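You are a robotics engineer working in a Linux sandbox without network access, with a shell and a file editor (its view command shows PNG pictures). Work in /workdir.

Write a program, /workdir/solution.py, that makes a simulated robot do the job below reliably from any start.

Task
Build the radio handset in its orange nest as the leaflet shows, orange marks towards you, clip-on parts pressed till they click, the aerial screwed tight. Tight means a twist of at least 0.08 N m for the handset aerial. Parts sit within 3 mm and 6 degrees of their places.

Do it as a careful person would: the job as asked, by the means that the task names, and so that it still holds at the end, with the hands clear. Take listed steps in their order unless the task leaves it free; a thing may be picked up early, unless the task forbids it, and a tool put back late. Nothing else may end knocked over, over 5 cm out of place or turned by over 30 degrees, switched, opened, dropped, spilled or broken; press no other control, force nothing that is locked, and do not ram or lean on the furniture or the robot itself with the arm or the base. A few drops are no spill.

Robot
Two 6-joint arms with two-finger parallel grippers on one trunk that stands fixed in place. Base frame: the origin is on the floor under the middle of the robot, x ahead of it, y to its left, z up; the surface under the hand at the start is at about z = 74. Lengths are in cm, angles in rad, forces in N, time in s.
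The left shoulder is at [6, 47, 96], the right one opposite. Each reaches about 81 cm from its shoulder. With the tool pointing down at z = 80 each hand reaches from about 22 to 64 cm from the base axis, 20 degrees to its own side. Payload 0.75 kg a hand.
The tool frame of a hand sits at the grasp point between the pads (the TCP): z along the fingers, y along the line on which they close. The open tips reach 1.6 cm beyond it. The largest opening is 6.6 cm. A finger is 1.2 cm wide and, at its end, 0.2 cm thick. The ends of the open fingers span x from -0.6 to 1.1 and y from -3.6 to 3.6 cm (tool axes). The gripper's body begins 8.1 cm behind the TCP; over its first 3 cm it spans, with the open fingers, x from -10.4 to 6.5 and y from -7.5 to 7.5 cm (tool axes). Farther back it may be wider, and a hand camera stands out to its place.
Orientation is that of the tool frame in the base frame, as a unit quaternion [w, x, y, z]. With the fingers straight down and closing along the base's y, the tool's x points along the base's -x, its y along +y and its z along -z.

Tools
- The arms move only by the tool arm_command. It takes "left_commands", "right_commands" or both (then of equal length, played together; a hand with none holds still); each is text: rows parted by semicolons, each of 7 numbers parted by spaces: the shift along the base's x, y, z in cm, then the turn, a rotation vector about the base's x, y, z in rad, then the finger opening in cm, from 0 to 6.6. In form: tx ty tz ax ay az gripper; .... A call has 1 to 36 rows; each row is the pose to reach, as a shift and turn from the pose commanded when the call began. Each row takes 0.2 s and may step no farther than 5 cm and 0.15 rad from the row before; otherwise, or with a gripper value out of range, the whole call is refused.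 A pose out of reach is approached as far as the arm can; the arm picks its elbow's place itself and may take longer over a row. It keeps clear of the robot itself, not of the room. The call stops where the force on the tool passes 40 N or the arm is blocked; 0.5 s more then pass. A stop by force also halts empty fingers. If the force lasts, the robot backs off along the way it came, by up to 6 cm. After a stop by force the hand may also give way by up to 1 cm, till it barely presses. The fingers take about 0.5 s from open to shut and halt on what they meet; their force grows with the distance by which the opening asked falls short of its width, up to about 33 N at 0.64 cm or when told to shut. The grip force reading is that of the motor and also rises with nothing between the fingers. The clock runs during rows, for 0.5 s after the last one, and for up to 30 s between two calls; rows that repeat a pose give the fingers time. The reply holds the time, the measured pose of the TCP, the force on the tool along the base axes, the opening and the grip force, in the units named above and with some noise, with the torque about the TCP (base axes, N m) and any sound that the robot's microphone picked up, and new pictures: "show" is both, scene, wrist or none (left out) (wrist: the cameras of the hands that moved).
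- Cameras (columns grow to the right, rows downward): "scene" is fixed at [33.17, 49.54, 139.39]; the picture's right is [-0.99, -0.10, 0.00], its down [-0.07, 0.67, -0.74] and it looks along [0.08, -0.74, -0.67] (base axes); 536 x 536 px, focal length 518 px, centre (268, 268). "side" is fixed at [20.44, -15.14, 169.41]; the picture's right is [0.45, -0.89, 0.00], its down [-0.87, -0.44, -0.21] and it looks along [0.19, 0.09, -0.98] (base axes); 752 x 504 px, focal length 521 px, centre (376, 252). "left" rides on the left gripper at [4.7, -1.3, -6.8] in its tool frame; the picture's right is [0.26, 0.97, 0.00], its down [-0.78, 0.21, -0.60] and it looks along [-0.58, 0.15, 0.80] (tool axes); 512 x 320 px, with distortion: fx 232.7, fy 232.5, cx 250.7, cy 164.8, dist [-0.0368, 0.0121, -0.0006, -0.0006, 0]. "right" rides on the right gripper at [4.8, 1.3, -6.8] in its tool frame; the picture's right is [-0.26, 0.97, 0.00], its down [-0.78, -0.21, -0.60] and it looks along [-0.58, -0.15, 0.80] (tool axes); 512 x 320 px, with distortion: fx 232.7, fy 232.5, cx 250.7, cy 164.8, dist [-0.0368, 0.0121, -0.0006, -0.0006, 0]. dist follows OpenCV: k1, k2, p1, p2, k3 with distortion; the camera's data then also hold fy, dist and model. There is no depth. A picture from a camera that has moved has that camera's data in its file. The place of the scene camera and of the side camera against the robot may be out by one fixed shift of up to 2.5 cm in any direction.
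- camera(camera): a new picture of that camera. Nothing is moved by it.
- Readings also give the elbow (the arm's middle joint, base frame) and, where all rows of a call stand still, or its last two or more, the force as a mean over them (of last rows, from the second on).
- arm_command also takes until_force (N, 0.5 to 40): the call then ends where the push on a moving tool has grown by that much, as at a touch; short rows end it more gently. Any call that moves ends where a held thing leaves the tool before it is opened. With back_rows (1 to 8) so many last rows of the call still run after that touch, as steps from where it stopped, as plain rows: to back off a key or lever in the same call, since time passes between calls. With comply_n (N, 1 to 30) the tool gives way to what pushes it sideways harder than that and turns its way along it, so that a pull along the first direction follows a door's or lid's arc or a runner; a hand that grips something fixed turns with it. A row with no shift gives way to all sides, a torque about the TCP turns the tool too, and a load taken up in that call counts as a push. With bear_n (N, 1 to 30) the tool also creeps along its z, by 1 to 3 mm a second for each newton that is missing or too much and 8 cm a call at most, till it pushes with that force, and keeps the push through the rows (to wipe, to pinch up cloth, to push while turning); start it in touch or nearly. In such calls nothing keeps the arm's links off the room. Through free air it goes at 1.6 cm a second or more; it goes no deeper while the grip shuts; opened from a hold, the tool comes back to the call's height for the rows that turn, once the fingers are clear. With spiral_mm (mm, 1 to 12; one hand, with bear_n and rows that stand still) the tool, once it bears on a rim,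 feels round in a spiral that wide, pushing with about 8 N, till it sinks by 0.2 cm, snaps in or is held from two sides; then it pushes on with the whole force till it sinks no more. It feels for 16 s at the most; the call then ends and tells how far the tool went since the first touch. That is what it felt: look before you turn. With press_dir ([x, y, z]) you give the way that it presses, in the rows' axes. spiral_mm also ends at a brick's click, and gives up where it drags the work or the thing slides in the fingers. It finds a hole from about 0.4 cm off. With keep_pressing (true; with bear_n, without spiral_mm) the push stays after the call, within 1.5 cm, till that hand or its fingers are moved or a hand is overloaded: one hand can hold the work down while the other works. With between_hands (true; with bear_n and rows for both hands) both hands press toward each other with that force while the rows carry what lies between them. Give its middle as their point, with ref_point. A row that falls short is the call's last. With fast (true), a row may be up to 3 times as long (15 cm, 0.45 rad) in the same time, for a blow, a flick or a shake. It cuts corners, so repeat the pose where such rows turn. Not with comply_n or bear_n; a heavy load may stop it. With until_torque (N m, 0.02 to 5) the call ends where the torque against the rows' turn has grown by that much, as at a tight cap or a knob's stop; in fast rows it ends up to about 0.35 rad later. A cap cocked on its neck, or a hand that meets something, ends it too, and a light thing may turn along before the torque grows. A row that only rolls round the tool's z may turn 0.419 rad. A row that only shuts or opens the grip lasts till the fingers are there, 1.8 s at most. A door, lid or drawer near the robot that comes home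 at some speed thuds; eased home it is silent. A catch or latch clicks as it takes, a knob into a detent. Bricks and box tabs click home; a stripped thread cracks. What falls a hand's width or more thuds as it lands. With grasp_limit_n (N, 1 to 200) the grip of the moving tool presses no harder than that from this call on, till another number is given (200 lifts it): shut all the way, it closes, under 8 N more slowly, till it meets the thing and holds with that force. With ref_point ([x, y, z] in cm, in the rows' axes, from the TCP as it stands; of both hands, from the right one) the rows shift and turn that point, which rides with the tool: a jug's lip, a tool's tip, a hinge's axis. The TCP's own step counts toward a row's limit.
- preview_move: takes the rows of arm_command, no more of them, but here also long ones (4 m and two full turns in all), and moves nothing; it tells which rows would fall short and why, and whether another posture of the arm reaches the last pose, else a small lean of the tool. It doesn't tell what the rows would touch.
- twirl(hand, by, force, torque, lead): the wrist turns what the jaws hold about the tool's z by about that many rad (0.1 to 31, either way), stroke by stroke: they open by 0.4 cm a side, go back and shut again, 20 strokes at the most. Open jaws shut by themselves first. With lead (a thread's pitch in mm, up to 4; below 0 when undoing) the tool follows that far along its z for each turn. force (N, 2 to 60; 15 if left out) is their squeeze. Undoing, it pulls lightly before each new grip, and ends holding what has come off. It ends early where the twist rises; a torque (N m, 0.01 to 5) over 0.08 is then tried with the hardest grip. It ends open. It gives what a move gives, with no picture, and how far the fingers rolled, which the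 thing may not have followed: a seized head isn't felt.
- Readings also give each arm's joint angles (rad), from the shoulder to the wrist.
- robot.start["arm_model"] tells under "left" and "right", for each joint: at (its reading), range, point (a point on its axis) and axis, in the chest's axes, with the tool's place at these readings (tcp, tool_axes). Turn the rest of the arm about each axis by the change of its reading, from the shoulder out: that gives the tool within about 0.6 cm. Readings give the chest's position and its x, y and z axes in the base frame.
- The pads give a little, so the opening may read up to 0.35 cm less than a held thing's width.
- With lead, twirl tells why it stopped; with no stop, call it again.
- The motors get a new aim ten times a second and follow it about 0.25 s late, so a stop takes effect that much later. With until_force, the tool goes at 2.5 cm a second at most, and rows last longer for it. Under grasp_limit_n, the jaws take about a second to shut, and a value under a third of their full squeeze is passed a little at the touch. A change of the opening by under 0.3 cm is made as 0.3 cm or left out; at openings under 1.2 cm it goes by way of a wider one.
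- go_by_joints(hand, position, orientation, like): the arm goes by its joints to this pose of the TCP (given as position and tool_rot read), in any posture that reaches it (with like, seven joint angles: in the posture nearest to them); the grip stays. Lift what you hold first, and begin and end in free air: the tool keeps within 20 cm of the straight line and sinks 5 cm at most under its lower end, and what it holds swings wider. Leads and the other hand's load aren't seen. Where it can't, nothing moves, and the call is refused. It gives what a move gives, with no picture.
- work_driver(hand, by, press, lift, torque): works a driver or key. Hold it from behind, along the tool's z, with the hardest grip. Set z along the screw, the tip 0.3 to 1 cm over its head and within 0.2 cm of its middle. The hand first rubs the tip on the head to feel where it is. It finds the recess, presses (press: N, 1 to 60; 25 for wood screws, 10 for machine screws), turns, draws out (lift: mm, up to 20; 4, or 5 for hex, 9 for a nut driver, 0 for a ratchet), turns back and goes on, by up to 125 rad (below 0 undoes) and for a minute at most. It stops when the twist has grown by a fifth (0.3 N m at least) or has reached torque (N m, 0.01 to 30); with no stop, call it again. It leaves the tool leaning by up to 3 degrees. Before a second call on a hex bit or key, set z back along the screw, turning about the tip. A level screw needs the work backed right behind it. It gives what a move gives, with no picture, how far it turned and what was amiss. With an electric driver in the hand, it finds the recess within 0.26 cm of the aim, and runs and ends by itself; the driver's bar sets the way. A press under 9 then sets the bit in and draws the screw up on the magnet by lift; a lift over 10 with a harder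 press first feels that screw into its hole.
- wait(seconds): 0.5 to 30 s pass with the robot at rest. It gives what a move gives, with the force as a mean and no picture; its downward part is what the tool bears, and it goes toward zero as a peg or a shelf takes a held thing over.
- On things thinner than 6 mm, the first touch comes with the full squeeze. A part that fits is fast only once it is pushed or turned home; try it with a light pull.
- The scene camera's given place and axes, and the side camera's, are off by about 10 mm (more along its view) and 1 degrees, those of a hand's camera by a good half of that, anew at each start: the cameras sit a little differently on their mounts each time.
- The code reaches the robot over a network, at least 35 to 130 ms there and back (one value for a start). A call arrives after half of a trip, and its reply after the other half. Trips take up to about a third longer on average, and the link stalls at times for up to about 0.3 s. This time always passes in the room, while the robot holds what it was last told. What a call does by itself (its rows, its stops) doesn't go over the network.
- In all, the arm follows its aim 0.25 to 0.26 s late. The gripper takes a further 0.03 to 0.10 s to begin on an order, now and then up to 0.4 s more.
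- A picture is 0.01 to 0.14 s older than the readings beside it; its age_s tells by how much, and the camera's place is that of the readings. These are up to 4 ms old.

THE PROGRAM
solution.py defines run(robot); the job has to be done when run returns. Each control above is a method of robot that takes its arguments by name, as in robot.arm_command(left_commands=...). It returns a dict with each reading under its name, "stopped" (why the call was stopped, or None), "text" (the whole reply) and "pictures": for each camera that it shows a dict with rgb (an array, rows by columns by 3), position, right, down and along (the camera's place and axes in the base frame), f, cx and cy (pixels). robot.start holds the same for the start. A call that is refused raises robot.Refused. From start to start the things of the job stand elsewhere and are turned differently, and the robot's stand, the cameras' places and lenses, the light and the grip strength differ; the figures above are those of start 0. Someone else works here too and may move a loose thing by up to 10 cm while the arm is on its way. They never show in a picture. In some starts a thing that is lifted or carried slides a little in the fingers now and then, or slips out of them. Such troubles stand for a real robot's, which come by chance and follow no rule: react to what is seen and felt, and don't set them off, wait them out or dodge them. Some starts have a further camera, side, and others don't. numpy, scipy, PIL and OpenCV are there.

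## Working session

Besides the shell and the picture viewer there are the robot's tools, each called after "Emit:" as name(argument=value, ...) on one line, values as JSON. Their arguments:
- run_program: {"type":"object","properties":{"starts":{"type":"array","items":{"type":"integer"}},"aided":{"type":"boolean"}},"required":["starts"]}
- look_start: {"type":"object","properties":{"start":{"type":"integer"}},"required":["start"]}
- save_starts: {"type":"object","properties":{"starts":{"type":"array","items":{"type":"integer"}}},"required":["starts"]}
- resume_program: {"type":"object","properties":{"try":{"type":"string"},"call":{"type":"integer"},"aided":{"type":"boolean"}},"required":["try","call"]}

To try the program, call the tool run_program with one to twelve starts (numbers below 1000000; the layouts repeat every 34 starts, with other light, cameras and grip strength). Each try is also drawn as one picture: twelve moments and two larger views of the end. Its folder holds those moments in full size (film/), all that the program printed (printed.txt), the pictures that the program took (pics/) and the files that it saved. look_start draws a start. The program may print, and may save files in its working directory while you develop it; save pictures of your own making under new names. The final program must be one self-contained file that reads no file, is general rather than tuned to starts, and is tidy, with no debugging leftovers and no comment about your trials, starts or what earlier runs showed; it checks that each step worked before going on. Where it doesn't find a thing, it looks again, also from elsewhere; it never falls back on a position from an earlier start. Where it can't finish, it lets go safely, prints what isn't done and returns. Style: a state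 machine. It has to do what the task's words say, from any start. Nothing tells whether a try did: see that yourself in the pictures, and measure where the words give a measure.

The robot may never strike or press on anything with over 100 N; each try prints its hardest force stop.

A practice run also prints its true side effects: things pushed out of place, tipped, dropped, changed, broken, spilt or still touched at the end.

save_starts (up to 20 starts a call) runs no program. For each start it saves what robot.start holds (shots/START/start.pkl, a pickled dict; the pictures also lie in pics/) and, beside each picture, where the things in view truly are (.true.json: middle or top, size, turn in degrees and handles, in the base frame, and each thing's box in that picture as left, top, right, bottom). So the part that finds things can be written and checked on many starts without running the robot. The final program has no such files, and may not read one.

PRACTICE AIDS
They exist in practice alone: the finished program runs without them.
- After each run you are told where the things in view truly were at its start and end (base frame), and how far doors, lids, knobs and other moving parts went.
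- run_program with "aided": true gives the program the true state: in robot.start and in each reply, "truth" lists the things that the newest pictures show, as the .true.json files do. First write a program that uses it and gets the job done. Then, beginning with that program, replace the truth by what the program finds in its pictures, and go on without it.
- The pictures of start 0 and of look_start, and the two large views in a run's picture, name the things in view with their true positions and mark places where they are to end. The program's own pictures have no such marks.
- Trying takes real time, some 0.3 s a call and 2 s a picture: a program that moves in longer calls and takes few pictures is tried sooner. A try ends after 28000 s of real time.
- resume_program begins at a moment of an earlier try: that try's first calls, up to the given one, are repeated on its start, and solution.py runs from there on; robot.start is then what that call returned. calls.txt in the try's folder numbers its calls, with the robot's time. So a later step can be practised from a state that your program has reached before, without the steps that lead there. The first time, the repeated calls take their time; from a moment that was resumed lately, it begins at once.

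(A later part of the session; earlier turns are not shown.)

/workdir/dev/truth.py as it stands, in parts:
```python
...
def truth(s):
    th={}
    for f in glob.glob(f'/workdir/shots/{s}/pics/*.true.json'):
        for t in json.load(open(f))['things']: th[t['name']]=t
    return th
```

```bash
cd /workdir; cat dev/viz.py dev/truth.py dev/f1.py dev/k1.py dev/m2.py dev/m3.py dev/m4.py; ls runs tmp | head -80
```

```text
import sys,pickle,json,glob; sys.path.insert(0,'/workdir/dev')
from lib import *
from mont import mont
np.set_printoptions(precision=3,suppress=True,linewidth=160)
def bgr(view,g=0.7): return (np.clip(view.rgb/1.15,0,1)**g*255).astype('u1')[...,::-1].copy()
def overlay(view,items,s=3,crop=None,g=0.7,pad=12):
    im=cv2.resize(bgr(view,g),None,fx=s,fy=s,interpolation=cv2.INTER_CUBIC)
    allp=[]
    for k,it in enumerate(items):
        shape,pose=it[:2];scr=it[2] if len(it)>2 else ()
        e=visible_edges(view,shape,pose,scr,most=1500)
        if len(e.index)==0: continue
        off,cl=edge_offsets(view,e,1.5); allp.append(e.pixels)
        for p,o,c in zip(e.pixels,off,cl):
            col=(0,255,0) if c>.5 and abs(o)<.8 else (255,0,255)
            cv2.circle(im,tuple(int(x) for x in np.round(((p+.5)*s-.5)*16)),14 if s>=3 else 8,col,-1,cv2.LINE_AA,4)
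    if crop is True and allp:
        P=np.vstack(allp);a=np.maximum(P.min(0)-pad,0);b=P.max(0)+pad;crop=(*a,*b)
    if crop not in (None,True):
        x0,y0,x1,y1=[int(c*s) for c in crop];im=im[y0:y1,x0:x1]
    return im
def loadpic(f):
    j=json.load(open(f[:-4]+'.json'));j['rgb']=cv2.imread(f)[...,::-1];return j
def ortho(view,pose,z,ext,S,g=0.7):
    u,v=np.meshgrid(np.arange(-ext[0],ext[0],1/S),np.arange(ext[1],-ext[1],-1/S))
    uv=view.project(apply(pose,np.stack([u,v,np.full_like(u,z)],-1))).astype('f4')
    im=cv2.remap(bgr(view,g),uv[...,0],uv[...,1],cv2.INTER_CUBIC)
    for x in range(-int(ext[0]),int(ext[0])+1):
        for y in range(-int(ext[1]),int(ext[1])+1):
            cv2.drawMarker(im,(int(round((x+ext[0])*S)),int(round((ext[1]-y)*S))),(255,255,0) if x and y else (0,0,255),cv2.MARKER_CROSS,5)
    return im
def crude_fingers(view):
    d=(cv2.GaussianBlur(view.rgb.max(2),(0,0),1)<0.33).astype('u1')
    d=cv2.morphologyEx(d,cv2.MORPH_OPEN,np.ones((5,5),'u1'))
    m=np.zeros_like(d)
    return m
def bundle(builder,par,free,obs,iters=6,sig=None,verbose=True,reach=(3,2,1.5,1.5,1.5,1.5,1.5,1.5)):
    """obs: list of [view,pose,screens]; refines params and poses"""
    par=dict(par);p0=dict(par)
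    for it in range(iters):
        sh=builder(par);tabs=[]
        for k in free:
            for eps in (1e-4,-1e-4):
                t=builder({**par,k:par[k]+eps}).table
                if t.shape==sh.table.shape: break
            tabs.append((t[:,:3]-sh.table[:,:3])/eps)
        n=len(free);H=np.zeros((n+6*len(obs),)*2);g=np.zeros(len(H));rs=[]
        for i,o in enumerate(obs):
            e=visible_edges(o[0],sh,o[1],o[2] if len(o)>2 else (),most=2000)
            if len(e.index)<8: continue
            off,cl=edge_offsets(o[0],e,reach[min(it,7)]);J=edge_jacobian(o[0],e,o[1])
            A=np.c_[np.array([(t[e.index]*J[:,3:]).sum(1) for t in tabs]).T,J]
            w=cl*e.weights/(1+(off/(0.5*reach[min(it,7)]))**2)**2/0.25
            ix=np.r_[np.arange(n),n+6*i+np.arange(6)]
            H[np.ix_(ix,ix)]+=A.T@(A*w[:,None]);g[ix]+=A.T@(w*off);rs.append(np.sqrt((w*off**2).sum()/w.sum()))
            if len(o)>3:
                F=o[4];H[np.ix_(ix[n:],ix[n:])]+=F;g[ix[n:]]+=F@gap(o[1],o[3])
        for j,k in enumerate(free): H[j,j]+=1/0.3**2;g[j]+=(p0[k]-par[k])/0.3**2
        H+=np.eye(len(H))*1e-2
        d=np.linalg.solve(H,g);C=np.linalg.inv(H)
        for j,k in enumerate(free): par[k]+=d[j]
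        for i,o in enumerate(obs): o[1]=nudge(o[1],d[n+6*i:n+6*i+6])
    if verbose: print(' '.join('%s=%.3f(%.3f)'%(k,par[k],np.sqrt(C[j,j])) for j,k in enumerate(free)),'rms',np.mean(rs).round(3))
    return par
import json,glob,pickle,numpy as np
def truth(s):
    th={}
    for f in glob.glob(f'/workdir/shots/{s}/pics/*.true.json'):
        for t in json.load(open(f))['things']: th[t['name']]=t
    return th
from viz import *
def fingers(p,w):
    s=Shape()
    for k in(-1,1):
        tip=np.array([(p['x0'],0,1.6),(p['x1'],0,1.6),(p['x1'],p['t'],1.6),(p['x0'],p['t'],1.6)]);root=np.array([(p['X0'],0,-1.4),(p['X1'],0,-1.4),(p['X2'],p['T'],-1.4),(p['X0'],p['T'],-1.4)])
        tip,root=[(a+[0,w/2+p['o'],0])*[1,k,1] for a in(tip,root)]
        c=np.vstack([tip,root]).mean(0);s.solid(np.vstack([tip,root]))
        N=[]
        for i in range(4):
            n=unit(np.cross(tip[i]-root[i],root[(i+1)%4]-root[i]));N.append(n*np.sign(n@(root[i]-c)))
        for i in range(4):
            s.edge(tip[i],root[i],N[i-1],N[i],'dark',0);s.edge(tip[i],tip[(i+1)%4],N[i],Z,'dark',0)
    return s
def mount(h):
    k=1 if h=='right' else -1
    return frame(squared_up(np.array([[-.258*k,.966,0],[-.775,-.207*k,-.598],[-.577,-.154*k,.802]]).T),(4.8,1.28*k,-6.78))
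par=dict(x0=-.4,x1=.3,t=.15,X0=-.9,X1=1.2,X2=1.1,T=1.3,o=0)
if __name__=='__main__':
    obs=[];ims=[]
    for s in range(34):
        st=pickle.load(open(f'../shots/{s}/start.pkl','rb'))
        for h in('left','right'):
            v=View(st['pictures'][h]);q=st[h+'_tool_rot'];Tt=frame(Rotation.from_quat([*q[1:],q[0]]).as_matrix(),st[h+'_position'])
            obs.append([v,None,(),inverse(inverse(Tt)@v.told),None,h])
    for h in('left','right'): print(np.mean([inverse(o[3])[:3,3] for o in obs if o[5]==h],0),np.std([inverse(o[3])[:3,3] for o in obs if o[5]==h],0))
    for rep in range(3):
        sh=fingers(par,6.6);good=[]
        for o in obs:
            o[4]=firmness(o[3],np.eye(3),.008,.5,about=inverse(o[3])[:3,3])
            sc,T=max((slide_search(o[0],sh,shift(0,0,dz)@o[3],24) for dz in(-1,-.5,0,.5,1)),key=lambda x:x[0])
            m=refine(o[0],sh,T,o[3],o[4]);o[1]=m.pose
            if m.share>.45: good.append(o)
        print(len(good))
        par=bundle(lambda p:fingers(p,6.6),par,['x0','x1','t','X0','X1','X2','T'],good,5)
    D=np.array([gap(inverse(o[3]),inverse(o[1])) for o in good]);print(D.mean(0),D.std(0))
    log,_=pickle.load(open('../runs/007_start21/log.pkl','rb'))
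    for l in log:
        v=View(l[2]);h=l[1];w=l[3][h+'_width'];T0=inverse(mount(h));F=firmness(T0,np.eye(3),.008,.5,about=mount(h)[:3,3]);sh=fingers(par,w)
        if w>6.5:
            sc,T=max((slide_search(v,sh,shift(0,0,dz)@T0,24) for dz in(-1,-.5,0,.5,1)),key=lambda x:x[0]);T1=refine(v,sh,T,T0,F).pose
        m=refine(v,sh,T1,T1,firmness(T0,np.eye(3),.0001,.5));print(h,w,round(m.share,2),gap(T1,m.pose)[3:],inverse(T1)[:3,3])
        if w>6.5 or 1.5<w<2.5 or w<.1: ims.append(overlay(v,[(sh,T1)],1.6,(80,70,420,260),.5))
    mont(ims,'../tmp/m.png',3,1)
from viz import *
from scipy.optimize import least_squares
import base0 as b
P,WW,V,sh=pickle.load(open('m4.pkl','rb'))
def fk(h,q):
    s=-1 if h=='left' else 1
    T=shift(*b.SH[h])@frame(turn([0,0,s*q[0]]))@frame(turn([0,q[1],0]))@shift(5.955,0,30)@frame(turn([0,q[2],0]))@frame(turn([0,0,s*q[3]]))@shift(0,0,30)@frame(turn([0,q[4],0]))@frame(turn([0,0,s*q[5]]))@shift(0,0,19.97)
    return T
for d,h in((0,'left'),(0,'right'),(1,'right')):
    S=[(C,l) for (dd,C,l),s in zip(V,sh) if dd==d and l[1]==h and s>0.58 and not(l[0] in('yellow thumb cap','yellow stick unit','red lamp lens'))]
    Q=[np.array(l[3][h+'_joint angles'])[[0,1,3,4,5,6]] for C,l in S]
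    M=[inverse(fk(h,q))@View(l[2]).told for q,(C,l) in zip(Q,S)]
    print(h,len(S),'mount',np.mean([m[:3,3] for m in M],0),np.std([m[:3,3] for m in M],0));print(np.mean([m[:3,:3] for m in M],0).T)
    M0=frame(squared_up(np.mean([m[:3,:3] for m in M],0)),np.mean([m[:3,3] for m in M],0))
    def res(x):
        r=[]
        for q,(C,l),m in zip(Q,S,M):
            T=nudge(fk(h,q+x[:6])@m,x[6:12]);g=gap(T@shift(0,0,10),C@shift(0,0,10));r.append(np.r_[np.degrees(g[:3]),g[3:]*5])
        return np.r_[np.concatenate(r),x[:6]/.03*.2,x[6:9]/.01*.2,x[9:12]/.4*.2]
    o=least_squares(res,np.zeros(12),loss='soft_l1',f_scale=.3);print(np.degrees(o.x[:9]),o.x[9:])
    for q,r in zip(Q,o.fun[:-12].reshape(-1,6)): print(q.round(2),r[:3].round(2),(r[3:]*2).round(1))
from m1 import *
def rim(s,x,y,a,b,t,z0,z1,paint,crease=1.0):
    for k in(-1,1):
        s.box((x+k*a,x+k*(a+t)),(y-b-t,y+b+t),(z0,z1),paint,crease)
        s.box((x-a,x+a),(y+k*b,y+k*(b+t)),(z0,z1),paint,crease)
def board(p):
    s=Shape();z=p['b1']
    s.box((-6.4,6.4),(-2.3,2.3),(p['b0'],z),'green')
    rim(s,-p['fx'],0,p['fa'],p['fa'],p['ft'],z,z+p['fh'],'blue')
    rim(s,p['fx'],0,p['fa'],p['fa'],p['ft'],z,z+p['fh'],'yellow')
    rim(s,p['cx'],p['cy'],p['ca'],p['cb'],p['ct'],z,z+p['ch'],'dark')
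    s.lathe(p['px'],p['py'],[(p['pr'],z),(p['pr'],z+p['ph'])],'dark')
    for k in(-1,1): s.box((k*p['l0'],k*p['l1']),(-p['ly'],p['ly']),(0,p['b0']),'plain')
    return s
def case(p):
    s=Shape()
    s.box((-7,7),(-2.9,2.9),(0,p['f']),None)
    s.box((-7,7),(-2.9,2.9),(0,p['h']),'dark',solid=False)
    rim(s,0,0,7-p['t'],2.9-p['t'],p['t'],p['f'],p['h'],None)
    s.box((p['t']-7,7-p['t']),(p['t']-2.9,2.9-p['t']),(p['f'],p['h']),'plain',solid=False)
    for k in(-1,1):
        s.box((k*p['e0'],k*(7-p['t'])),(p['t']-2.9,2.9-p['t']),(p['f'],p['eh']),'plain')
        s.lathe(k*p['px'],0,[(p['pr'],p['eh']),(p['pr'],p['eh']+p['ph'])],'light')
    rim(s,p['bx'],p['by'],p['ba'],p['bb'],p['bt'],p['f'],p['f']+p['bh'],'plain')
    s.patch([(x,-2.92,z) for x,z in((-p['mx'],p['m0']),(p['mx'],p['m0']),(p['mx'],p['m1']),(-p['mx'],p['m1']))],-Y,'orange')
    return s
def nest(p):
    s=Shape();z=p['z']
    s.box((-p['a'],p['a']),(-p['b'],p['b']),(0,z),'orange')
    for i,j in product((-1,1),(-1,1)):
        s.disc(i*p['sx'],j*p['sy'],z+p['sh'],p['sr'],'screw')
        s.box((i*p['g0'],i*p['f0']),(j*p['y0'],j*p['y1']),(z,z+p['fh']),'plain',0.6)
    for i in (-1,1): s.box((i*p['f0'],i*p['f1']),(-p['y1'],p['y1']),(z,z+p['fh']),'plain',0.6)
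    return s
if __name__=='__main__':
    out=[]
    par=dict(b0=1.0,b1=1.2,fx=4.2,fa=1.35,ft=.2,fh=.35,cx=0,cy=1.0,ca=.7,cb=.45,ct=.2,ch=.35,px=1.1,py=-1.3,pr=.3,ph=.35,l0=4.8,l1=6.35,ly=2.25)
    obs=[]
    for i in (23,24,25,26,27,28,29,30,31,32,33,34,35,37):
        v=mkview(i);m=coarse(v,board(par),tpose('circuit board'));print(i,m.share,m.count);
        if m.count>40 and m.share>0.4: obs.append([v,m.pose])
    par=bundle(board,par,[k for k in par if k!='b1'],obs,6)
    out+=[ortho(o[0],o[1],1.4,(7,3),55) for o in obs if o is obs[-4] or o is obs[-5]]
    mont([overlay(o[0],[(board(par),o[1])],3,True) for o in obs[-3:]+obs[:3]],'/workdir/tmp/m.png',3,1)
    par=dict(f=.2,h=1.4,t=.25,e0=4.6,eh=1.2,px=5.7,pr=.3,ph=.35,bx=0,by=0,ba=2.3,bb=1.35,bt=.2,bh=.4,mx=1.5,m0=.6,m1=1.2)
    obs=[]
    for i in (1,2,3,4,5,6,7,8,9):
        v=mkview(i);m=coarse(v,case(par),tpose('handset case'));print(i,m.share,m.count);
        if m.count>40 and m.share>0.3: obs.append([v,m.pose])
    par=bundle(case,par,[k for k in par],obs,6)
    out+=[ortho(o[0],o[1],par['f']+par['bh'],(7.5,3.3),51,.5) for o in obs[-2:]]
    par=dict(z=.4,a=9.3,b=4.3,sx=8.6,sy=3.6,sh=.05,sr=.3,g0=4.7,f0=7.05,f1=7.4,y0=2.95,y1=3.25,fh=.4)
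    obs=[]
    for i in (0,1,2,3,4,8,36,37):
        v=mkview(i);m=max([coarse(v,nest(par),frame(turn([0,0,np.radians(a)]),(40.5,-4,74)),40) for a in(-100,-90,-80)],key=lambda m:m.share);print(i,m.share,m.count,(v.pose@m.pose)[:3,3],np.degrees(heading(v.pose@m.pose)));
        if m.count>40 and m.share>0.3: obs.append([v,m.pose])
    par=bundle(nest,par,[k for k in par if k!='a'],obs,6)
    out+=[ortho(o[0],o[1],par['z']+par['fh'],(9.6,4.6),40,1) for o in obs[:2]]
    mont(out,'/workdir/tmp/m2.png',2,1)
from m2 import *
import base0 as b
P={}
P['board']=dict(b0=1.06,b1=1.2,fx=4.2,fa=1.35,ft=.21,fh=.27,cx=0,cy=1.1,ca=.67,cb=.43,ct=.22,ch=.32,px=1.1,py=-1.3,pr=.3,ph=.27,l0=4.83,l1=6.4,ly=2.26)
P['cover']=dict(h=3.2,hx=4.2,hy=0,hr=1.075,bx=1.1,by=-1.3,br=.7,lx=-1.3,ly=-1.4,lr=.29,lh=.3,ax=0,ay=1.45,ar=.23,ah=.8,mx=1.5,m0=.03,m1=.65)
P['case']=dict(f=.2,h=1.2,t=.25,e0=4.6,eh=1.15,px=5.7,py=1.3,pr=.3,ph=.35,bx=0,by=0,ba=2.33,bb=1.37,bt=.16,bh=.32,mx=1.75,m0=.4,m1=1.1)
P['nest']=dict(z=.4,a=9.2,b=4.3,sx=8.55,sy=3.65,sh=.03,sr=.27,g0=4.65,f0=7.1,f1=7.4,y0=2.95,y1=3.3,fh=.3)
P['battery']=dict(a0=2.4,a1=2.05,b=1.3,h=1.7,ty=.64,r1=.4,r2=.3)
P['stick']=dict(a=1.3,h=1.2,r0=.9,r1=.65,h1=1.8,r2=.45,h2=2.7,r3=.3,h3=3.2)
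P['cap']=dict(r=.9,h0=1.2,r1=.75,h=1.4)
P['lens']=dict(r=.6,h0=1.0,r1=.4,h=1.35)
P['button']=dict(r=.6,h0=2.25,r1=.4,h=2.5,b=.35)
P['aerial']=dict(r=1.,h0=2.2,h1=2.7,r1=.3,h2=8.2,r2=.42,h=9.)
P['crystal']=dict(a=.65,b=.4,h=1.4)
def case(p):
    s=Shape()
    s.box((-7,7),(-2.9,2.9),(0,p['f']),None)
    s.box((-7,7),(-2.9,2.9),(0,p['h']),'dark',solid=False)
    rim(s,0,0,7-p['t'],2.9-p['t'],p['t'],p['f'],p['h'],None)
    s.box((p['t']-7,7-p['t']),(p['t']-2.9,2.9-p['t']),(p['f'],p['h']),'plain',solid=False)
    for k in(-1,1):
        s.box((k*p['e0'],k*(7-p['t'])),(p['t']-2.9,2.9-p['t']),(p['f'],p['eh']),'plain')
        s.lathe(k*p['px'],p['py'],[(p['pr'],p['eh']),(p['pr'],p['eh']+p['ph'])],'light')
    rim(s,p['bx'],p['by'],p['ba'],p['bb'],p['bt'],p['f'],p['f']+p['bh'],'plain')
    s.patch([(x,-2.92,z) for x,z in((-p['mx'],p['m0']),(p['mx'],p['m0']),(p['mx'],p['m1']),(-p['mx'],p['m1']))],-Y,'orange')
    return s
def battery(p):
    s=Shape().box((-p['a0'],p['a1']),(-p['b'],p['b']),(0,p['h']),'orange',.5)
    t=Shape().lathe(-p['h']/2,p['ty'],[(p['r1'],p['a1']),(p['r1'],2.4)],'plain').lathe(-p['h']/2,-p['ty'],[(p['r2'],p['a1']),(p['r2'],2.4)],'plain')
    return s.add(t,frame(turn([0,np.pi/2,0])))
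def stick(paint):
    def f(p):
        s=Shape().box((-p['a'],p['a']),(-p['a'],p['a']),(0,p['h']),paint,.6)
        s.lathe(0,0,[(p['r0'],p['h']),(p['r1'],p['h1'])],'dark',.5)
        s.lathe(0,0,[(p['r2'],p['h1']),(p['r2'],p['h2'])],'plain',.5)
        return s.lathe(0,0,[(p['r3'],p['h2']),(p['r3'],p['h3'])],'plain',.5)
    return f
def knob(paint):
    def f(p):
        s=Shape().lathe(0,0,[(p['r'],0),(p['r'],p['h0']),(p['r1'],p['h'])],paint,0)
        return s.disc(0,0,0,p['b'],'dark',-Z) if 'b' in p else s
    return f
def aerial(p):
    s=Shape().lathe(0,0,[(p['r'],0),(p['r'],p['h0']),(p['r1'],p['h1'])],'dark',0)
    return s.lathe(0,0,[(p['r1'],p['h1']),(p['r1'],p['h2'])],'dark',0).lathe(0,0,[(p['r2'],p['h2']),(p['r2'],p['h'])],'dark',0)
def crystal(p): return Shape().box((-p['a'],p['a']),(-p['b'],p['b']),(0,p['h']),'plain',1)
B={'nest':('nest',nest),'handset case':('case',case),'circuit board':('board',board),'handset cover':('cover',cover),'nine-volt battery':('battery',battery),
'blue stick unit':('stick',stick('blue')),'yellow stick unit':('stick',stick('yellow')),'blue thumb cap':('cap',knob('blue')),'yellow thumb cap':('cap',knob('yellow')),'red lamp lens':('lens',knob('red')),'green power button':('button',knob('green')),'handset aerial':('aerial',aerial),'radio crystal':('crystal',crystal)}
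def tpose(t,sgn=1):
    R=turn([0,0,np.radians(t['yaw'])])
    if t['tilt']>45: R=R@turn([sgn*np.pi/2,0,0])
    c=np.array(t['centre'],float)
    if t['tilt']<45: c[2]=74+t['size'][2]/2
    return frame(R,c-R[:,2]*t['size'][2]/2)
def mkv(l):
    v=View(l[2])
    if l[1]=='right': polys=[[(0,200),(90,190),(183,132),(199,150),(150,320),(0,320)],[(308,96),(512,120),(512,320),(395,320),(308,135)]]
    else: polys=[[(0,140),(185,102),(188,140),(85,320),(0,320)],[(322,140),(400,190),(512,205),(512,320),(350,320),(308,165)]]
    for p in polys: cv2.fillPoly(v.blocked,[np.array(p)],1)
    return v
def scene_fit(v,SH,W):
    world=Shape()
    for n in W:
        if np.linalg.norm(W[n][:3,3]-v.pose[:3,3])<45: world.add(SH[n],W[n])
    best=None;T0=inverse(v.pose)
    for roll,dz in product((-3,0,3),(0,)):
        sc,T=slide_search(v,world,frame(turn([0,0,np.radians(roll)]))@T0,30,swing=True)
        F=firmness(T,np.eye(3),0.06,1.0,about=v.pose[:3,3])
        m=refine(v,world,T,T,F,reaches=(14,10,8,6,4,3,2,1.5,1.5))
        if best is None or m.share>best.share: best=m
    return best
if __name__=='__main__':
    SH={n:f(P[k]) for n,(k,f) in B.items()}
    data=[]
    for s,LL,nestp in ((21,L,(41.6,-3.7,-89)),(1,pickle.load(open('../runs/007_start1/log.pkl','rb'))[0],None)):
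        TT=truth(s);W={n:tpose(TT[n]) for n in B if n in TT}
        if nestp is None:
            v=View(pickle.load(open(f'../shots/{s}/start.pkl','rb'))['pictures']['side'])
            v=mkv(LL[1]);m=max([coarse(v,SH['nest'],frame(turn([0,0,np.radians(a)]),(x,y,74)),40) for a in(-100,-90,-80) for x in(44,47) for y in (-9,-6)],key=lambda m:m.share)
            N=v.pose@m.pose;nestp=(N[0,3],N[1,3],np.degrees(heading(N)));print(nestp,m.share)
        W['nest']=frame(turn([0,0,np.radians(nestp[2])]),(*nestp[:2],74))
        C=[]
        for i,l in enumerate(LL):
            v=mkv(l);m=scene_fit(v,SH,W);C.append(inverse(m.pose));print(s,i,l[0],round(m.share,2),int(m.count),np.degrees(gap(v.told,C[-1])[:3]),gap(v.told,C[-1])[3:])
        data.append((s,LL,W,C))
    pickle.dump(data,open('m3.pkl','wb'))
    s,LL,W,C=data[1]
    mont([overlay(mkv(LL[i]),[(SH[n],inverse(C[i])@W[n]) for n in W],1.6) for i in (0,6,9,11,14,17)],'../tmp/m.png',2,1)
from m3 import *
import m3
def tpose(t):
    R=turn([0,0,np.radians(t['yaw'])])
    if t['tilt']>45: R=R@turn([np.pi/2,0,0]) if 'crystal' in t['name'] else R@turn([0,np.pi/2,0])
    c=np.array(t['centre'],float)
    if t['tilt']<45: c[2]=74+t['size'][2]/2
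    return frame(R,c-R[:,2]*t['size'][2]/2)
P['cap'].update(r=.8,r1=.68);P['lens'].update(r=.55);P['button'].update(r=.55);P['aerial'].update(r=.85,r1=.25,r2=.35)
def adj(T):
    R,p=T[:3,:3],T[:3,3];A=np.zeros((6,6));A[:3,:3]=A[3:,3:]=R;A[3:,:3]=np.cross(np.eye(3),p)@R;return A
if __name__=='__main__':
    data=pickle.load(open('m3.pkl','rb'))
    SH={n:f(P[k]) for n,(k,f) in B.items()}
    V=[];WW=[];W0=[]
    for d,(s,LL,W,C) in enumerate(data):
        TT=truth(s);W.update({n:tpose(TT[n]) for n in B if n in TT})
        if s==1:
            v=mkv(LL[17]);W['nest']=frame(turn([0,0,np.radians(-86)]),(45.6,-8.1,74))
        WW.append(W);W0.append(dict(W))
        for i,l in enumerate(LL):
            v=mkv(l)
            if s==1 or 10<=i<=27: C[i]=inverse(scene_fit(v,SH,W).pose)
            V.append([d,v,C[i],l])
    fixed={('board','b1'),('battery','a0'),('crystal','h'),('crystal','a'),('crystal','b'),('stick','a')}
    free=[(k,q) for k in P for q in P[k] if (k,q) not in fixed];P0={k:dict(v) for k,v in P.items()}
    objs=[(d,n) for d in range(2) for n in WW[d]]
    NF=len(free);N=NF+6*len(objs)+6*len(V)
    for it,reach in enumerate((8,6,4,3,3,2,2,1.5,1.5,1.5,1.5)):
        SH={n:f(P[k]) for n,(k,f) in B.items()};D={}
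        for n,(k,f) in B.items():
            D[n]=[]
            for j,(kk,q) in enumerate(free):
                if kk!=k or it<2: continue
                for eps in(1e-4,-1e-4):
                    t=f({**P[k],q:P[k][q]+eps}).table
                    if t.shape==SH[n].table.shape: D[n].append((j,(t[:,:3]-SH[n].table[:,:3])/eps));break
        H=np.zeros((N,N));g=np.zeros(N);sh=[]
        for i,(d,v,C,l) in enumerate(V):
            ic=NF+6*len(objs)+6*i+np.arange(6);a=bb=0
            for n,Wn in WW[d].items():
                T=inverse(C)@Wn
                if np.linalg.norm(T[:3,3])>32: continue
                e=visible_edges(v,SH[n],T)
                if len(e.index)<8: continue
                off,cl=edge_offsets(v,e,reach);J=edge_jacobian(v,e,T)
                A=np.column_stack([(t[e.index]*J[:,3:]).sum(1) for j,t in D[n]]+[J,-J@adj(inverse(T))])
                w=cl*e.weights/(1+(off/(0.5*reach))**2)**2/0.25*min(1,(14/T[2,3])**2)
                ix=np.r_[[j for j,t in D[n]],NF+6*objs.index((d,n))+np.arange(6),ic].astype(int)
                H[np.ix_(ix,ix)]+=A.T@(A*w[:,None]);g[ix]+=A.T@(w*off);a+=(e.weights*cl*(abs(off)<.7)).sum();bb+=e.weights.sum()
            F=np.diag(1/np.array([.05]*3+[1.]*3)**2);H[np.ix_(ic,ic)]+=F;g[ic]+=F@gap(C,v.told);sh.append(a/max(bb,1))
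        for k,(d,n) in enumerate(objs):
            ix=NF+6*k+np.arange(6);F=firmness(WW[d][n],np.eye(3),[1e-4,1e-4,.006 if n!='nest' else .1],[.02,.02,.002 if truth(21).get(n,{'tilt':0})['tilt']<45 else .03] if n!='nest' else [1,1,.001],about=SH[n].centre)
            H[np.ix_(ix,ix)]+=F;g[ix]+=F@gap(WW[d][n],W0[d][n])
        for j,(k,q) in enumerate(free): H[j,j]+=1/.2**2;g[j]+=(P0[k][q]-P[k][q])/.2**2
        x=np.linalg.solve(H,g)
        for j,(k,q) in enumerate(free): P[k][q]+=x[j]
        for k,(d,n) in enumerate(objs): WW[d][n]=nudge(WW[d][n],x[NF+6*k:NF+6*k+6])
        for i,o in enumerate(V): o[2]=nudge(o[2],x[NF+6*len(objs)+6*i:][:6])
    print(np.round(sh,2))
    for k in P: print(k,' '.join('%s=%.3f'%x for x in P[k].items()))
    for d in range(2): print(WW[d]['nest'][:3,3],np.degrees(heading(WW[d]['nest'])))
    pickle.dump((P,WW,[(d,C,l) for d,v,C,l in V],sh),open('m4.pkl','wb'))
    ims=[]
    for i,n in ((10,'nine-volt battery'),(51,'nine-volt battery'),(11,'yellow stick unit'),(13,'yellow stick unit'),(45,'blue stick unit'),(14,'red lamp lens'),(18,'yellow thumb cap'),(23,'green power button'),(24,'green power button'),(40,'radio crystal'),(36,'radio crystal'),(55,'handset aerial')):
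        d,v,C,l=V[i];im=overlay(v,[(SH[n],inverse(C)@WW[d][n])],5 if 'aerial' not in n else 2.5,True,pad=6);ims.append(im)
    mont(ims,'../tmp/m.png',4,1)
runs:
003_start1
004_start1
005_start21
006_start21
007_start1
007_start21

tmp:
leaf_0.png
leaf_1.png
leaf_2.png
leaf_3.png
leaf_4.png
leaf_5.png
leaf_6.png
leaf_7.png
m.png
m2.png
```

View /workdir/start0/pics/000_scene.png

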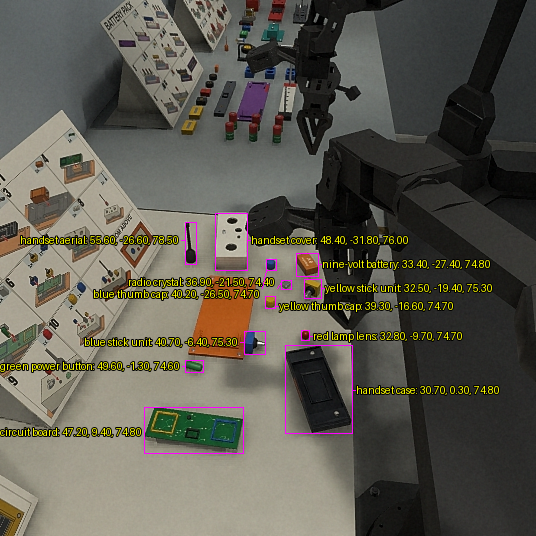

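```bash
cd /workdir/dev; cat > lay.py <<'E'
from truth import *
ab={'handset case':'case','nine-volt battery':'bat','circuit board':'brd','radio crystal':'xtl','green power button':'btn','blue stick unit':'bst','yellow stick unit':'yst','handset cover':'cov','handset aerial':'aer','red lamp lens':'len','blue thumb cap':'bcp','yellow thumb cap':'ycp','handset leaflet':'leaf'}
if __name__=='__main__':
  for s in range(34):
    T=truth(s)
    print(s,' '.join('%s %d,%d,%d'%(a,*T[n]['centre'][:2],T[n]['yaw']) if a in('case','cov','brd','leaf') else '%s %d,%d'%(a,*T[n]['centre'][:2]) for n,a in ab.items() if n in T))
E
python3 lay.py; python3 -c "
import cv2
for i in range(8):
    print(cv2.imread(f'/workdir/tmp/leaf_{i}.png').shape)"
```

```text
0 case 30,0,110 bat 33,-27 brd 47,9,-2 xtl 36,-21 btn 49,-1 bst 40,-6 yst 32,-19 cov 48,-31,-82 aer 55,-26 len 32,-9 bcp 40,-26 ycp 39,-16
1 case 34,0,-108 bat 45,-33 brd 45,15,-108 xtl 38,-17 btn 36,-12 bst 30,-29 yst 37,-29 cov 58,-9,-88 aer 51,-24 len 57,3 bcp 56,-20 ycp 52,-11 leaf 76,-6,-98
2 case 40,9,-109 bat 42,-10 brd 54,34,-80 xtl 59,-11 btn 34,-5 bst 39,-2 yst 50,-16 cov 63,13,-80 aer 66,-7 len 55,21 bcp 63,-14 ycp 34,20
3 case 39,2,30 bat 42,14 brd 56,25,177 xtl 39,-12 btn 44,32 bst 46,-6 yst 44,-13 cov 63,1,-79 aer 55,-12 len 49,19 bcp 34,-11 ycp 44,-18
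4 case 34,4,-101 bat 39,-6 brd 51,27,90 xtl 32,-6 btn 41,-13 bst 30,15 yst 54,-13 cov 60,11,-89 aer 58,-5 len 40,26 bcp 38,-18 ycp 51,-18
5 case 47,-20,109 bat 59,15 brd 37,35,81 xtl 34,12 btn 49,25 bst 34,0 yst 42,-5 cov 62,3,95 aer 57,-19 len 52,17 bcp 56,-11 ycp 62,-22
6 case 36,3,-89 bat 27,5 brd 54,27,-101 xtl 58,-15 btn 41,-10 bst 37,-11 yst 29,-19 cov 57,3,-91 aer 46,-17 len 48,22 bcp 29,-10 ycp 64,-21
7 case 30,-7,-95 bat 35,9 brd 44,21,-4 xtl 39,-24 btn 28,26 bst 52,-25 yst 44,8 cov 52,4,-90 aer 51,-12 len 33,23 bcp 47,-22 ycp 33,3
8 case 31,11,115 bat 41,-5 brd 34,29,-72 xtl 38,-12 btn 41,7 bst 47,-17 yst 51,17 cov 59,9,-84 aer 54,-8 len 53,0 bcp 52,8 ycp 54,-4
9 case 35,3,-127 bat 37,-18 brd 53,20,-137 xtl 34,-8 btn 56,11 bst 46,10 yst 50,-23 cov 58,-5,-79 aer 58,-18 len 30,20 bcp 29,-20 ycp 50,-18
10 case 59,24,105 bat 64,-3 brd 40,23,-6 xtl 38,-21 btn 62,3 bst 41,-28 yst 45,-20 cov 55,-21,85 aer 61,-13 len 36,6 bcp 59,-2 ycp 41,-10
11 case 36,-9,81 bat 28,-7 brd 47,12,6 xtl 40,-28 btn 31,-23 bst 34,-29 yst 42,-22 cov 58,-8,-95 aer 60,-19 len 35,6 bcp 39,1 ycp 29,-28 leaf 75,0,-85
12 case 39,-31,-175 bat 52,-29 brd 36,17,-133 xtl 51,-22 btn 45,6 bst 40,-16 yst 34,-11 cov 57,-9,84 aer 57,-23 len 57,1 bcp 38,6 ycp 46,-24
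13 case 27,13,-82 bat 38,-31 brd 40,15,177 xtl 49,-27 btn 25,-1 bst 54,-18 yst 32,-12 cov 34,-22,-164 aer 49,-22 len 30,0 bcp 23,-21 ycp 31,-30 leaf 72,-3,-100
14 case 34,0,2 bat 44,-20 brd 41,25,-22 xtl 34,-12 btn 42,-15 bst 51,14 yst 36,-20 cov 56,2,-92 aer 59,-14 len 39,5 bcp 35,14 ycp 50,-14 leaf 72,-2,-89
15 case 34,-25,122 bat 49,-30 brd 48,12,26 xtl 38,-10 btn 41,5 bst 32,-10 yst 34,0 cov 57,-6,-100 aer 58,-19 len 59,6 bcp 55,-33 ycp 49,-20
16 case 32,13,60 bat 30,-12 brd 54,32,98 xtl 41,-9 btn 50,17 bst 61,-10 yst 34,-20 cov 59,2,-105 aer 51,-13 len 38,-10 bcp 52,11 ycp 63,14
17 case 29,-14,10 bat 37,-22 brd 47,7,-11 xtl 26,5 btn 30,19 bst 36,-30 yst 46,-25 cov 52,-6,-98 aer 54,-19 len 36,11 bcp 30,-30 ycp 26,-22 leaf 70,0,-91
18 case 29,1,-91 bat 43,-16 brd 42,17,-3 xtl 31,-24 btn 32,12 bst 47,7 yst 42,-23 cov 57,-2,-106 aer 47,-22 len 36,26 bcp 33,-16 ycp 53,-14
19 case 33,4,-89 bat 44,-12 brd 35,22,-82 xtl 33,-12 btn 27,14 bst 51,-9 yst 63,-12 cov 59,3,-78 aer 57,-8 len 50,22 bcp 43,-17 ycp 54,20
20 case 42,17,-96 bat 36,-4 brd 53,31,-61 xtl 53,-17 btn 60,0 bst 55,-7 yst 40,-10 cov 63,12,-70 aer 49,-9 len 33,25 bcp 62,-16 ycp 32,-12
21 case 28,-2,28 bat 47,-23 brd 46,24,34 xtl 48,0 btn 36,18 bst 50,-14 yst 37,-31 cov 48,11,-177 aer 54,-22 len 36,-20 bcp 62,-24 ycp 29,-20 leaf 69,0,-90
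22 case 35,12,-87 bat 43,6 brd 50,27,-48 xtl 43,-2 btn 48,-3 bst 64,-16 yst 46,-12 cov 62,3,68 aer 52,-13 len 41,24 bcp 62,22 ycp 57,-11
23 case 40,27,-171 bat 53,-21 brd 58,25,-100 xtl 37,-13 btn 42,2 bst 43,-9 yst 36,-23 cov 62,-1,-91 aer 49,-13 len 38,0 bcp 61,10 ycp 46,10
24 case 30,17,73 bat 30,-30 brd 33,-8,61 xtl 45,-22 btn 33,-18 bst 40,-30 yst 33,-38 cov 57,-10,-93 aer 63,-25 len 40,-21 bcp 42,-25 ycp 41,-35 leaf 75,0,-91
25 case 28,-11,-14 bat 38,-28 brd 43,9,172 xtl 55,-23 btn 33,19 bst 54,3 yst 56,-3 cov 53,-36,-91 aer 49,-14 len 27,16 bcp 54,-12 ycp 47,-30 leaf 72,-13,-93
26 case 42,21,-143 bat 35,8 brd 47,10,-1 xtl 53,-21 btn 40,-13 bst 32,-7 yst 35,0 cov 61,-3,-90 aer 57,-18 len 29,9 bcp 39,-19 ycp 44,-22
27 case 38,-1,29 bat 44,-12 brd 56,19,-156 xtl 44,12 btn 46,24 bst 38,8 yst 45,-19 cov 62,2,-85 aer 52,-19 len 32,9 bcp 61,-11 ycp 42,7
28 case 36,15,95 bat 41,-37 brd 41,-1,105 xtl 59,-23 btn 48,9 bst 32,-15 yst 45,-25 cov 53,17,-11 aer 60,-12 len 51,5 bcp 39,-11 ycp 61,-7 leaf 76,-6,-87
29 case 35,-6,-89 bat 29,-32 brd 52,13,-55 xtl 37,-36 btn 57,-1 bst 31,-18 yst 56,-25 cov 57,-13,-88 aer 49,-29 len 43,3 bcp 58,-35 ycp 44,-28
30 case 33,10,-13 bat 40,-11 brd 41,23,-24 xtl 50,-11 btn 39,34 bst 31,-1 yst 56,-15 cov 57,4,95 aer 49,-5 len 59,19 bcp 50,-16 ycp 46,-15
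31 case 33,2,-68 bat 41,-19 brd 56,14,-136 xtl 29,-19 btn 42,22 bst 43,17 yst 30,-10 cov 58,-5,72 aer 62,-21 len 30,23 bcp 35,-16 ycp 60,-26
32 case 32,-13,72 bat 37,-36 brd 57,-9,76 xtl 57,-18 btn 29,3 bst 51,-29 yst 35,-29 cov 63,-37,10 aer 59,-29 len 43,5 bcp 38,1 ycp 40,-7
33 case 31,-9,-80 bat 35,-25 brd 55,12,120 xtl 51,-25 btn 33,1 bst 28,6 yst 58,-26 cov 50,-11,-96 aer 57,-11 len 31,12 bcp 39,6 ycp 27,-20
(660, 800, 3)
(660, 800, 3)
(660, 800, 3)
(660, 800, 3)
(660, 800, 3)
(660, 800, 3)
(660, 800, 3)
(660, 800, 3)
```

View /workdir/tmp/leaf_1.png

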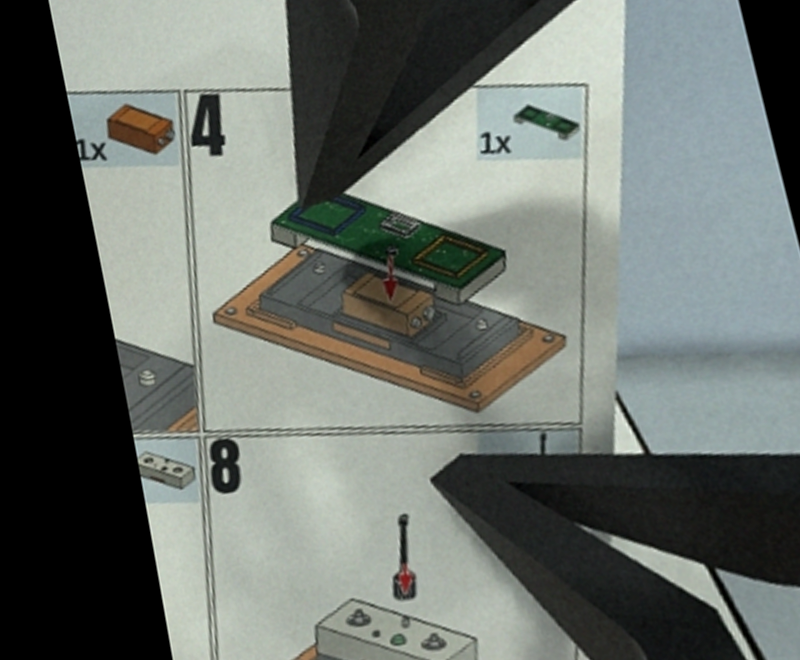

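```bash
cd /workdir; cat solution.py | sed -n 1,200p | tail -60; cd dev; python3 -c "
import pickle
l,m=pickle.load(open('../runs/007_start21/log.pkl','rb'))
print(len(m));print(m[0]);print(l[0][2].keys(),l[0][2]['position'],l[0][2]['right'])"
```

```text
import sys,time,pickle; sys.path.insert(0,'/workdir/dev')
from base0 import *
def run(robot):
    a=A(robot); t0=time.time(); print('T0',t0)
    T={t['name']:t for t in robot.start['truth']}
    log=[];mot=[]
    def slim(r): return {k:v for k,v in r.items() if k not in('pictures','truth')}
    def shot(h,name):
        r=robot.camera(camera=h); log.append((name,h,r['pictures'][h],slim(a.last),r.get('truth')))
    tg={n:np.array(t['centre']) for n,t in T.items()}
    if abs(tg['handset case'][0]-34.2)<0.2:
        h='right'
        a.last=robot.go_by_joints(hand='left',position=[25,35,105],orientation=qR(DOWN))
        for nm,yaws in (('radio crystal',(0,.85,1.7,2.4,-.7,-1.5,-2.3)),('blue stick unit',(0,1.5,-1.5,2.8)),('nine-volt battery',(-2.4,-.8,.7)),('green power button',(0,2.9)),('handset aerial',(0,-.8,.8))):
            for yaw in yaws:
                tilt=0 if nm!='handset aerial' else -0.2
                R=Rz(yaw)@Ry(tilt)@DOWN
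                d=CAMR[h]@np.array([0,0.05,1]); d/=np.linalg.norm(d)
                dist=9.5
                for k in range(60):
                    p=tg[nm]-R@(CAMP[h]+d*dist)
                    pts=p+np.array([[0,3.6,1.6],[0,-3.6,1.6]])@R.T
                    if pts[:,2].min()>(77.8 if nm!='handset aerial' else 84): break
                    dist+=0.2
                q,dd=ik(h,p+[0,0,5],R)
                if q is None or dd>59.5 or abs(q[6])>3: print('skip',nm,yaw);continue
                cur,_=a.pose(h)
                a.move(h,cur+[0,0,5 if nm!='handset aerial' else 7],a.pose(h)[1])
                a.last=robot.go_by_joints(hand=h,position=(p+[0,0,5]).tolist(),orientation=qR(R),like=q.tolist())
                a.move(h,p+[0,0,0.3],R)
                shot(h,nm)
    else:
        for h,s in (('left',1),('right',-1)):
            a.last=robot.go_by_joints(hand=h,position=[45 if s>0 else 35,s*30,90],orientation=qR(Ry(.3)@DOWN))
            for g in (6.6,5,3.5,2,1,0):
                a.last=robot.arm_command(**{h+'_commands':';'.join(['0 0 0 0 0 0 %f'%g]*3)}); shot(h,'finger')
            a.last=robot.arm_command(**{h+'_commands':';'.join(['0 0 0 0 0 0 6.6']*3)})
        h='right';p=np.array([42.,-8,86]);R=Rx(.2)@DOWN
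        a.last=robot.go_by_joints(hand=h,position=p.tolist(),orientation=qR(R));mot.append((p.copy(),R,slim(a.last)))
        def st(d,n=1,hold=0):
            nonlocal p
            rows=[' '.join('%.4f'%x for x in [*(np.array(d)*min(i,n)/n),0,0,0,6.6]) for i in range(1,n+1+hold)]
            a.last=robot.arm_command(right_commands=';'.join(rows));p=p+d;mot.append((p.copy(),R,slim(a.last)))
        for k in range(3): st([0,0,0],1,4)
        for ax in range(3):
            e=np.eye(3)[ax]
            for s,n in ((1,6),(-1,12),(1,6)):
                for k in range(n): st(e*s*0.2)
            st(e*0,1,8)
        for ax in range(3):
            e=np.eye(3)[ax]
            st(e*3,2);st(e*0,1,4);st(-e*3,2);st(e*0,1,4);st(-e*3,8);st(e*3,8)
        a.last=robot.wait(seconds=10);mot.append((p.copy(),R,slim(a.last)))
    pickle.dump((log,mot),open('log.pkl','wb'))
    print(time.time()-t0,len(log),len(mot))
98
(array([42., -8., 86.]), array([[-1.        ,  0.        ,  0.        ],
       [ 0.        ,  0.98006658,  0.19866933],
       [ 0.        ,  0.19866933, -0.98006658]]), {'stopped': None, 'text': 't: 25.2\nleft_position: [44.63, 30.16, 88.63]\nleft_tool_rot: [-0.163, -0.003, 0.987, 0.006]\nleft_wrist_force: [1.5, -0.6, -0.4]\nleft_ft_torque: [0.07, 0.01, -0.02]\nleft_width: 6.6\nleft_gripper_force: 0.1\nleft_joint angles: [0.361, 0.534, 0.0, 1.421, 0.105, 1.499, 0.344]\nleft_elbow: [25.11, 39.8, 118.81]\nright_position: [41.51, -8.6, 84.97]\nright_tool_rot: [-0.012, -0.004, 0.996, 0.088]\nright_wrist_force: [-7.3, -8.7, 1.0]\nright_ft_torque: [-0.11, 0.04, 0.15]\nright_width: 6.6\nright_gripper_force: 0.1\nright_joint angles: [0.77, 0.635, 0.0, 1.346, 0.166, 1.061, 0.686]\nright_elbow: [22.2, -31.31, 116.59]\nchest position: [0.01, 0.0, 96.01]\nchest axes: [[1.0, 0.0, 0.0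], [0.0, 1.0, 0.0], [0.0, 0.0, 1.0]]', 't': 25.2, 'left_position': [44.63, 30.16, 88.63], 'left_tool_rot': [-0.163, -0.003, 0.987, 0.006], 'left_wrist_force': [1.5, -0.6, -0.4], 'left_ft_torque': [0.07, 0.01, -0.02], 'left_width': 6.6, 'left_gripper_force': 0.1, 'left_joint angles': [0.361, 0.534, 0.0, 1.421, 0.105, 1.499, 0.344], 'left_elbow': [25.11, 39.8, 118.81], 'right_position': [41.51, -8.6, 84.97], 'right_tool_rot': [-0.012, -0.004, 0.996, 0.088], 'right_wrist_force': [-7.3, -8.7, 1.0], 'right_ft_torque': [-0.11, 0.04, 0.15], 'right_width': 6.6, 'right_gripper_force': 0.1, 'right_joint angles': [0.77, 0.635, 0.0, 1.346, 0.166, 1.061, 0.686], 'right_elbow': [22.2, -31.31, 116.59], 'chest position': [0.01, 0.0, 96.01], 'chest axes': [[1.0, 0.0, 0.0], [0.0, 1.0, 0.0], [0.0, 0.0, 1.0]]})
dict_keys(['position', 'right', 'down', 'along', 'f', 'cx', 'cy', 'fy', 'dist', 'model', 'age_s', 'rgb']) [42.39 28.77 96.65] [-0.2454  0.9644  0.0985]
```

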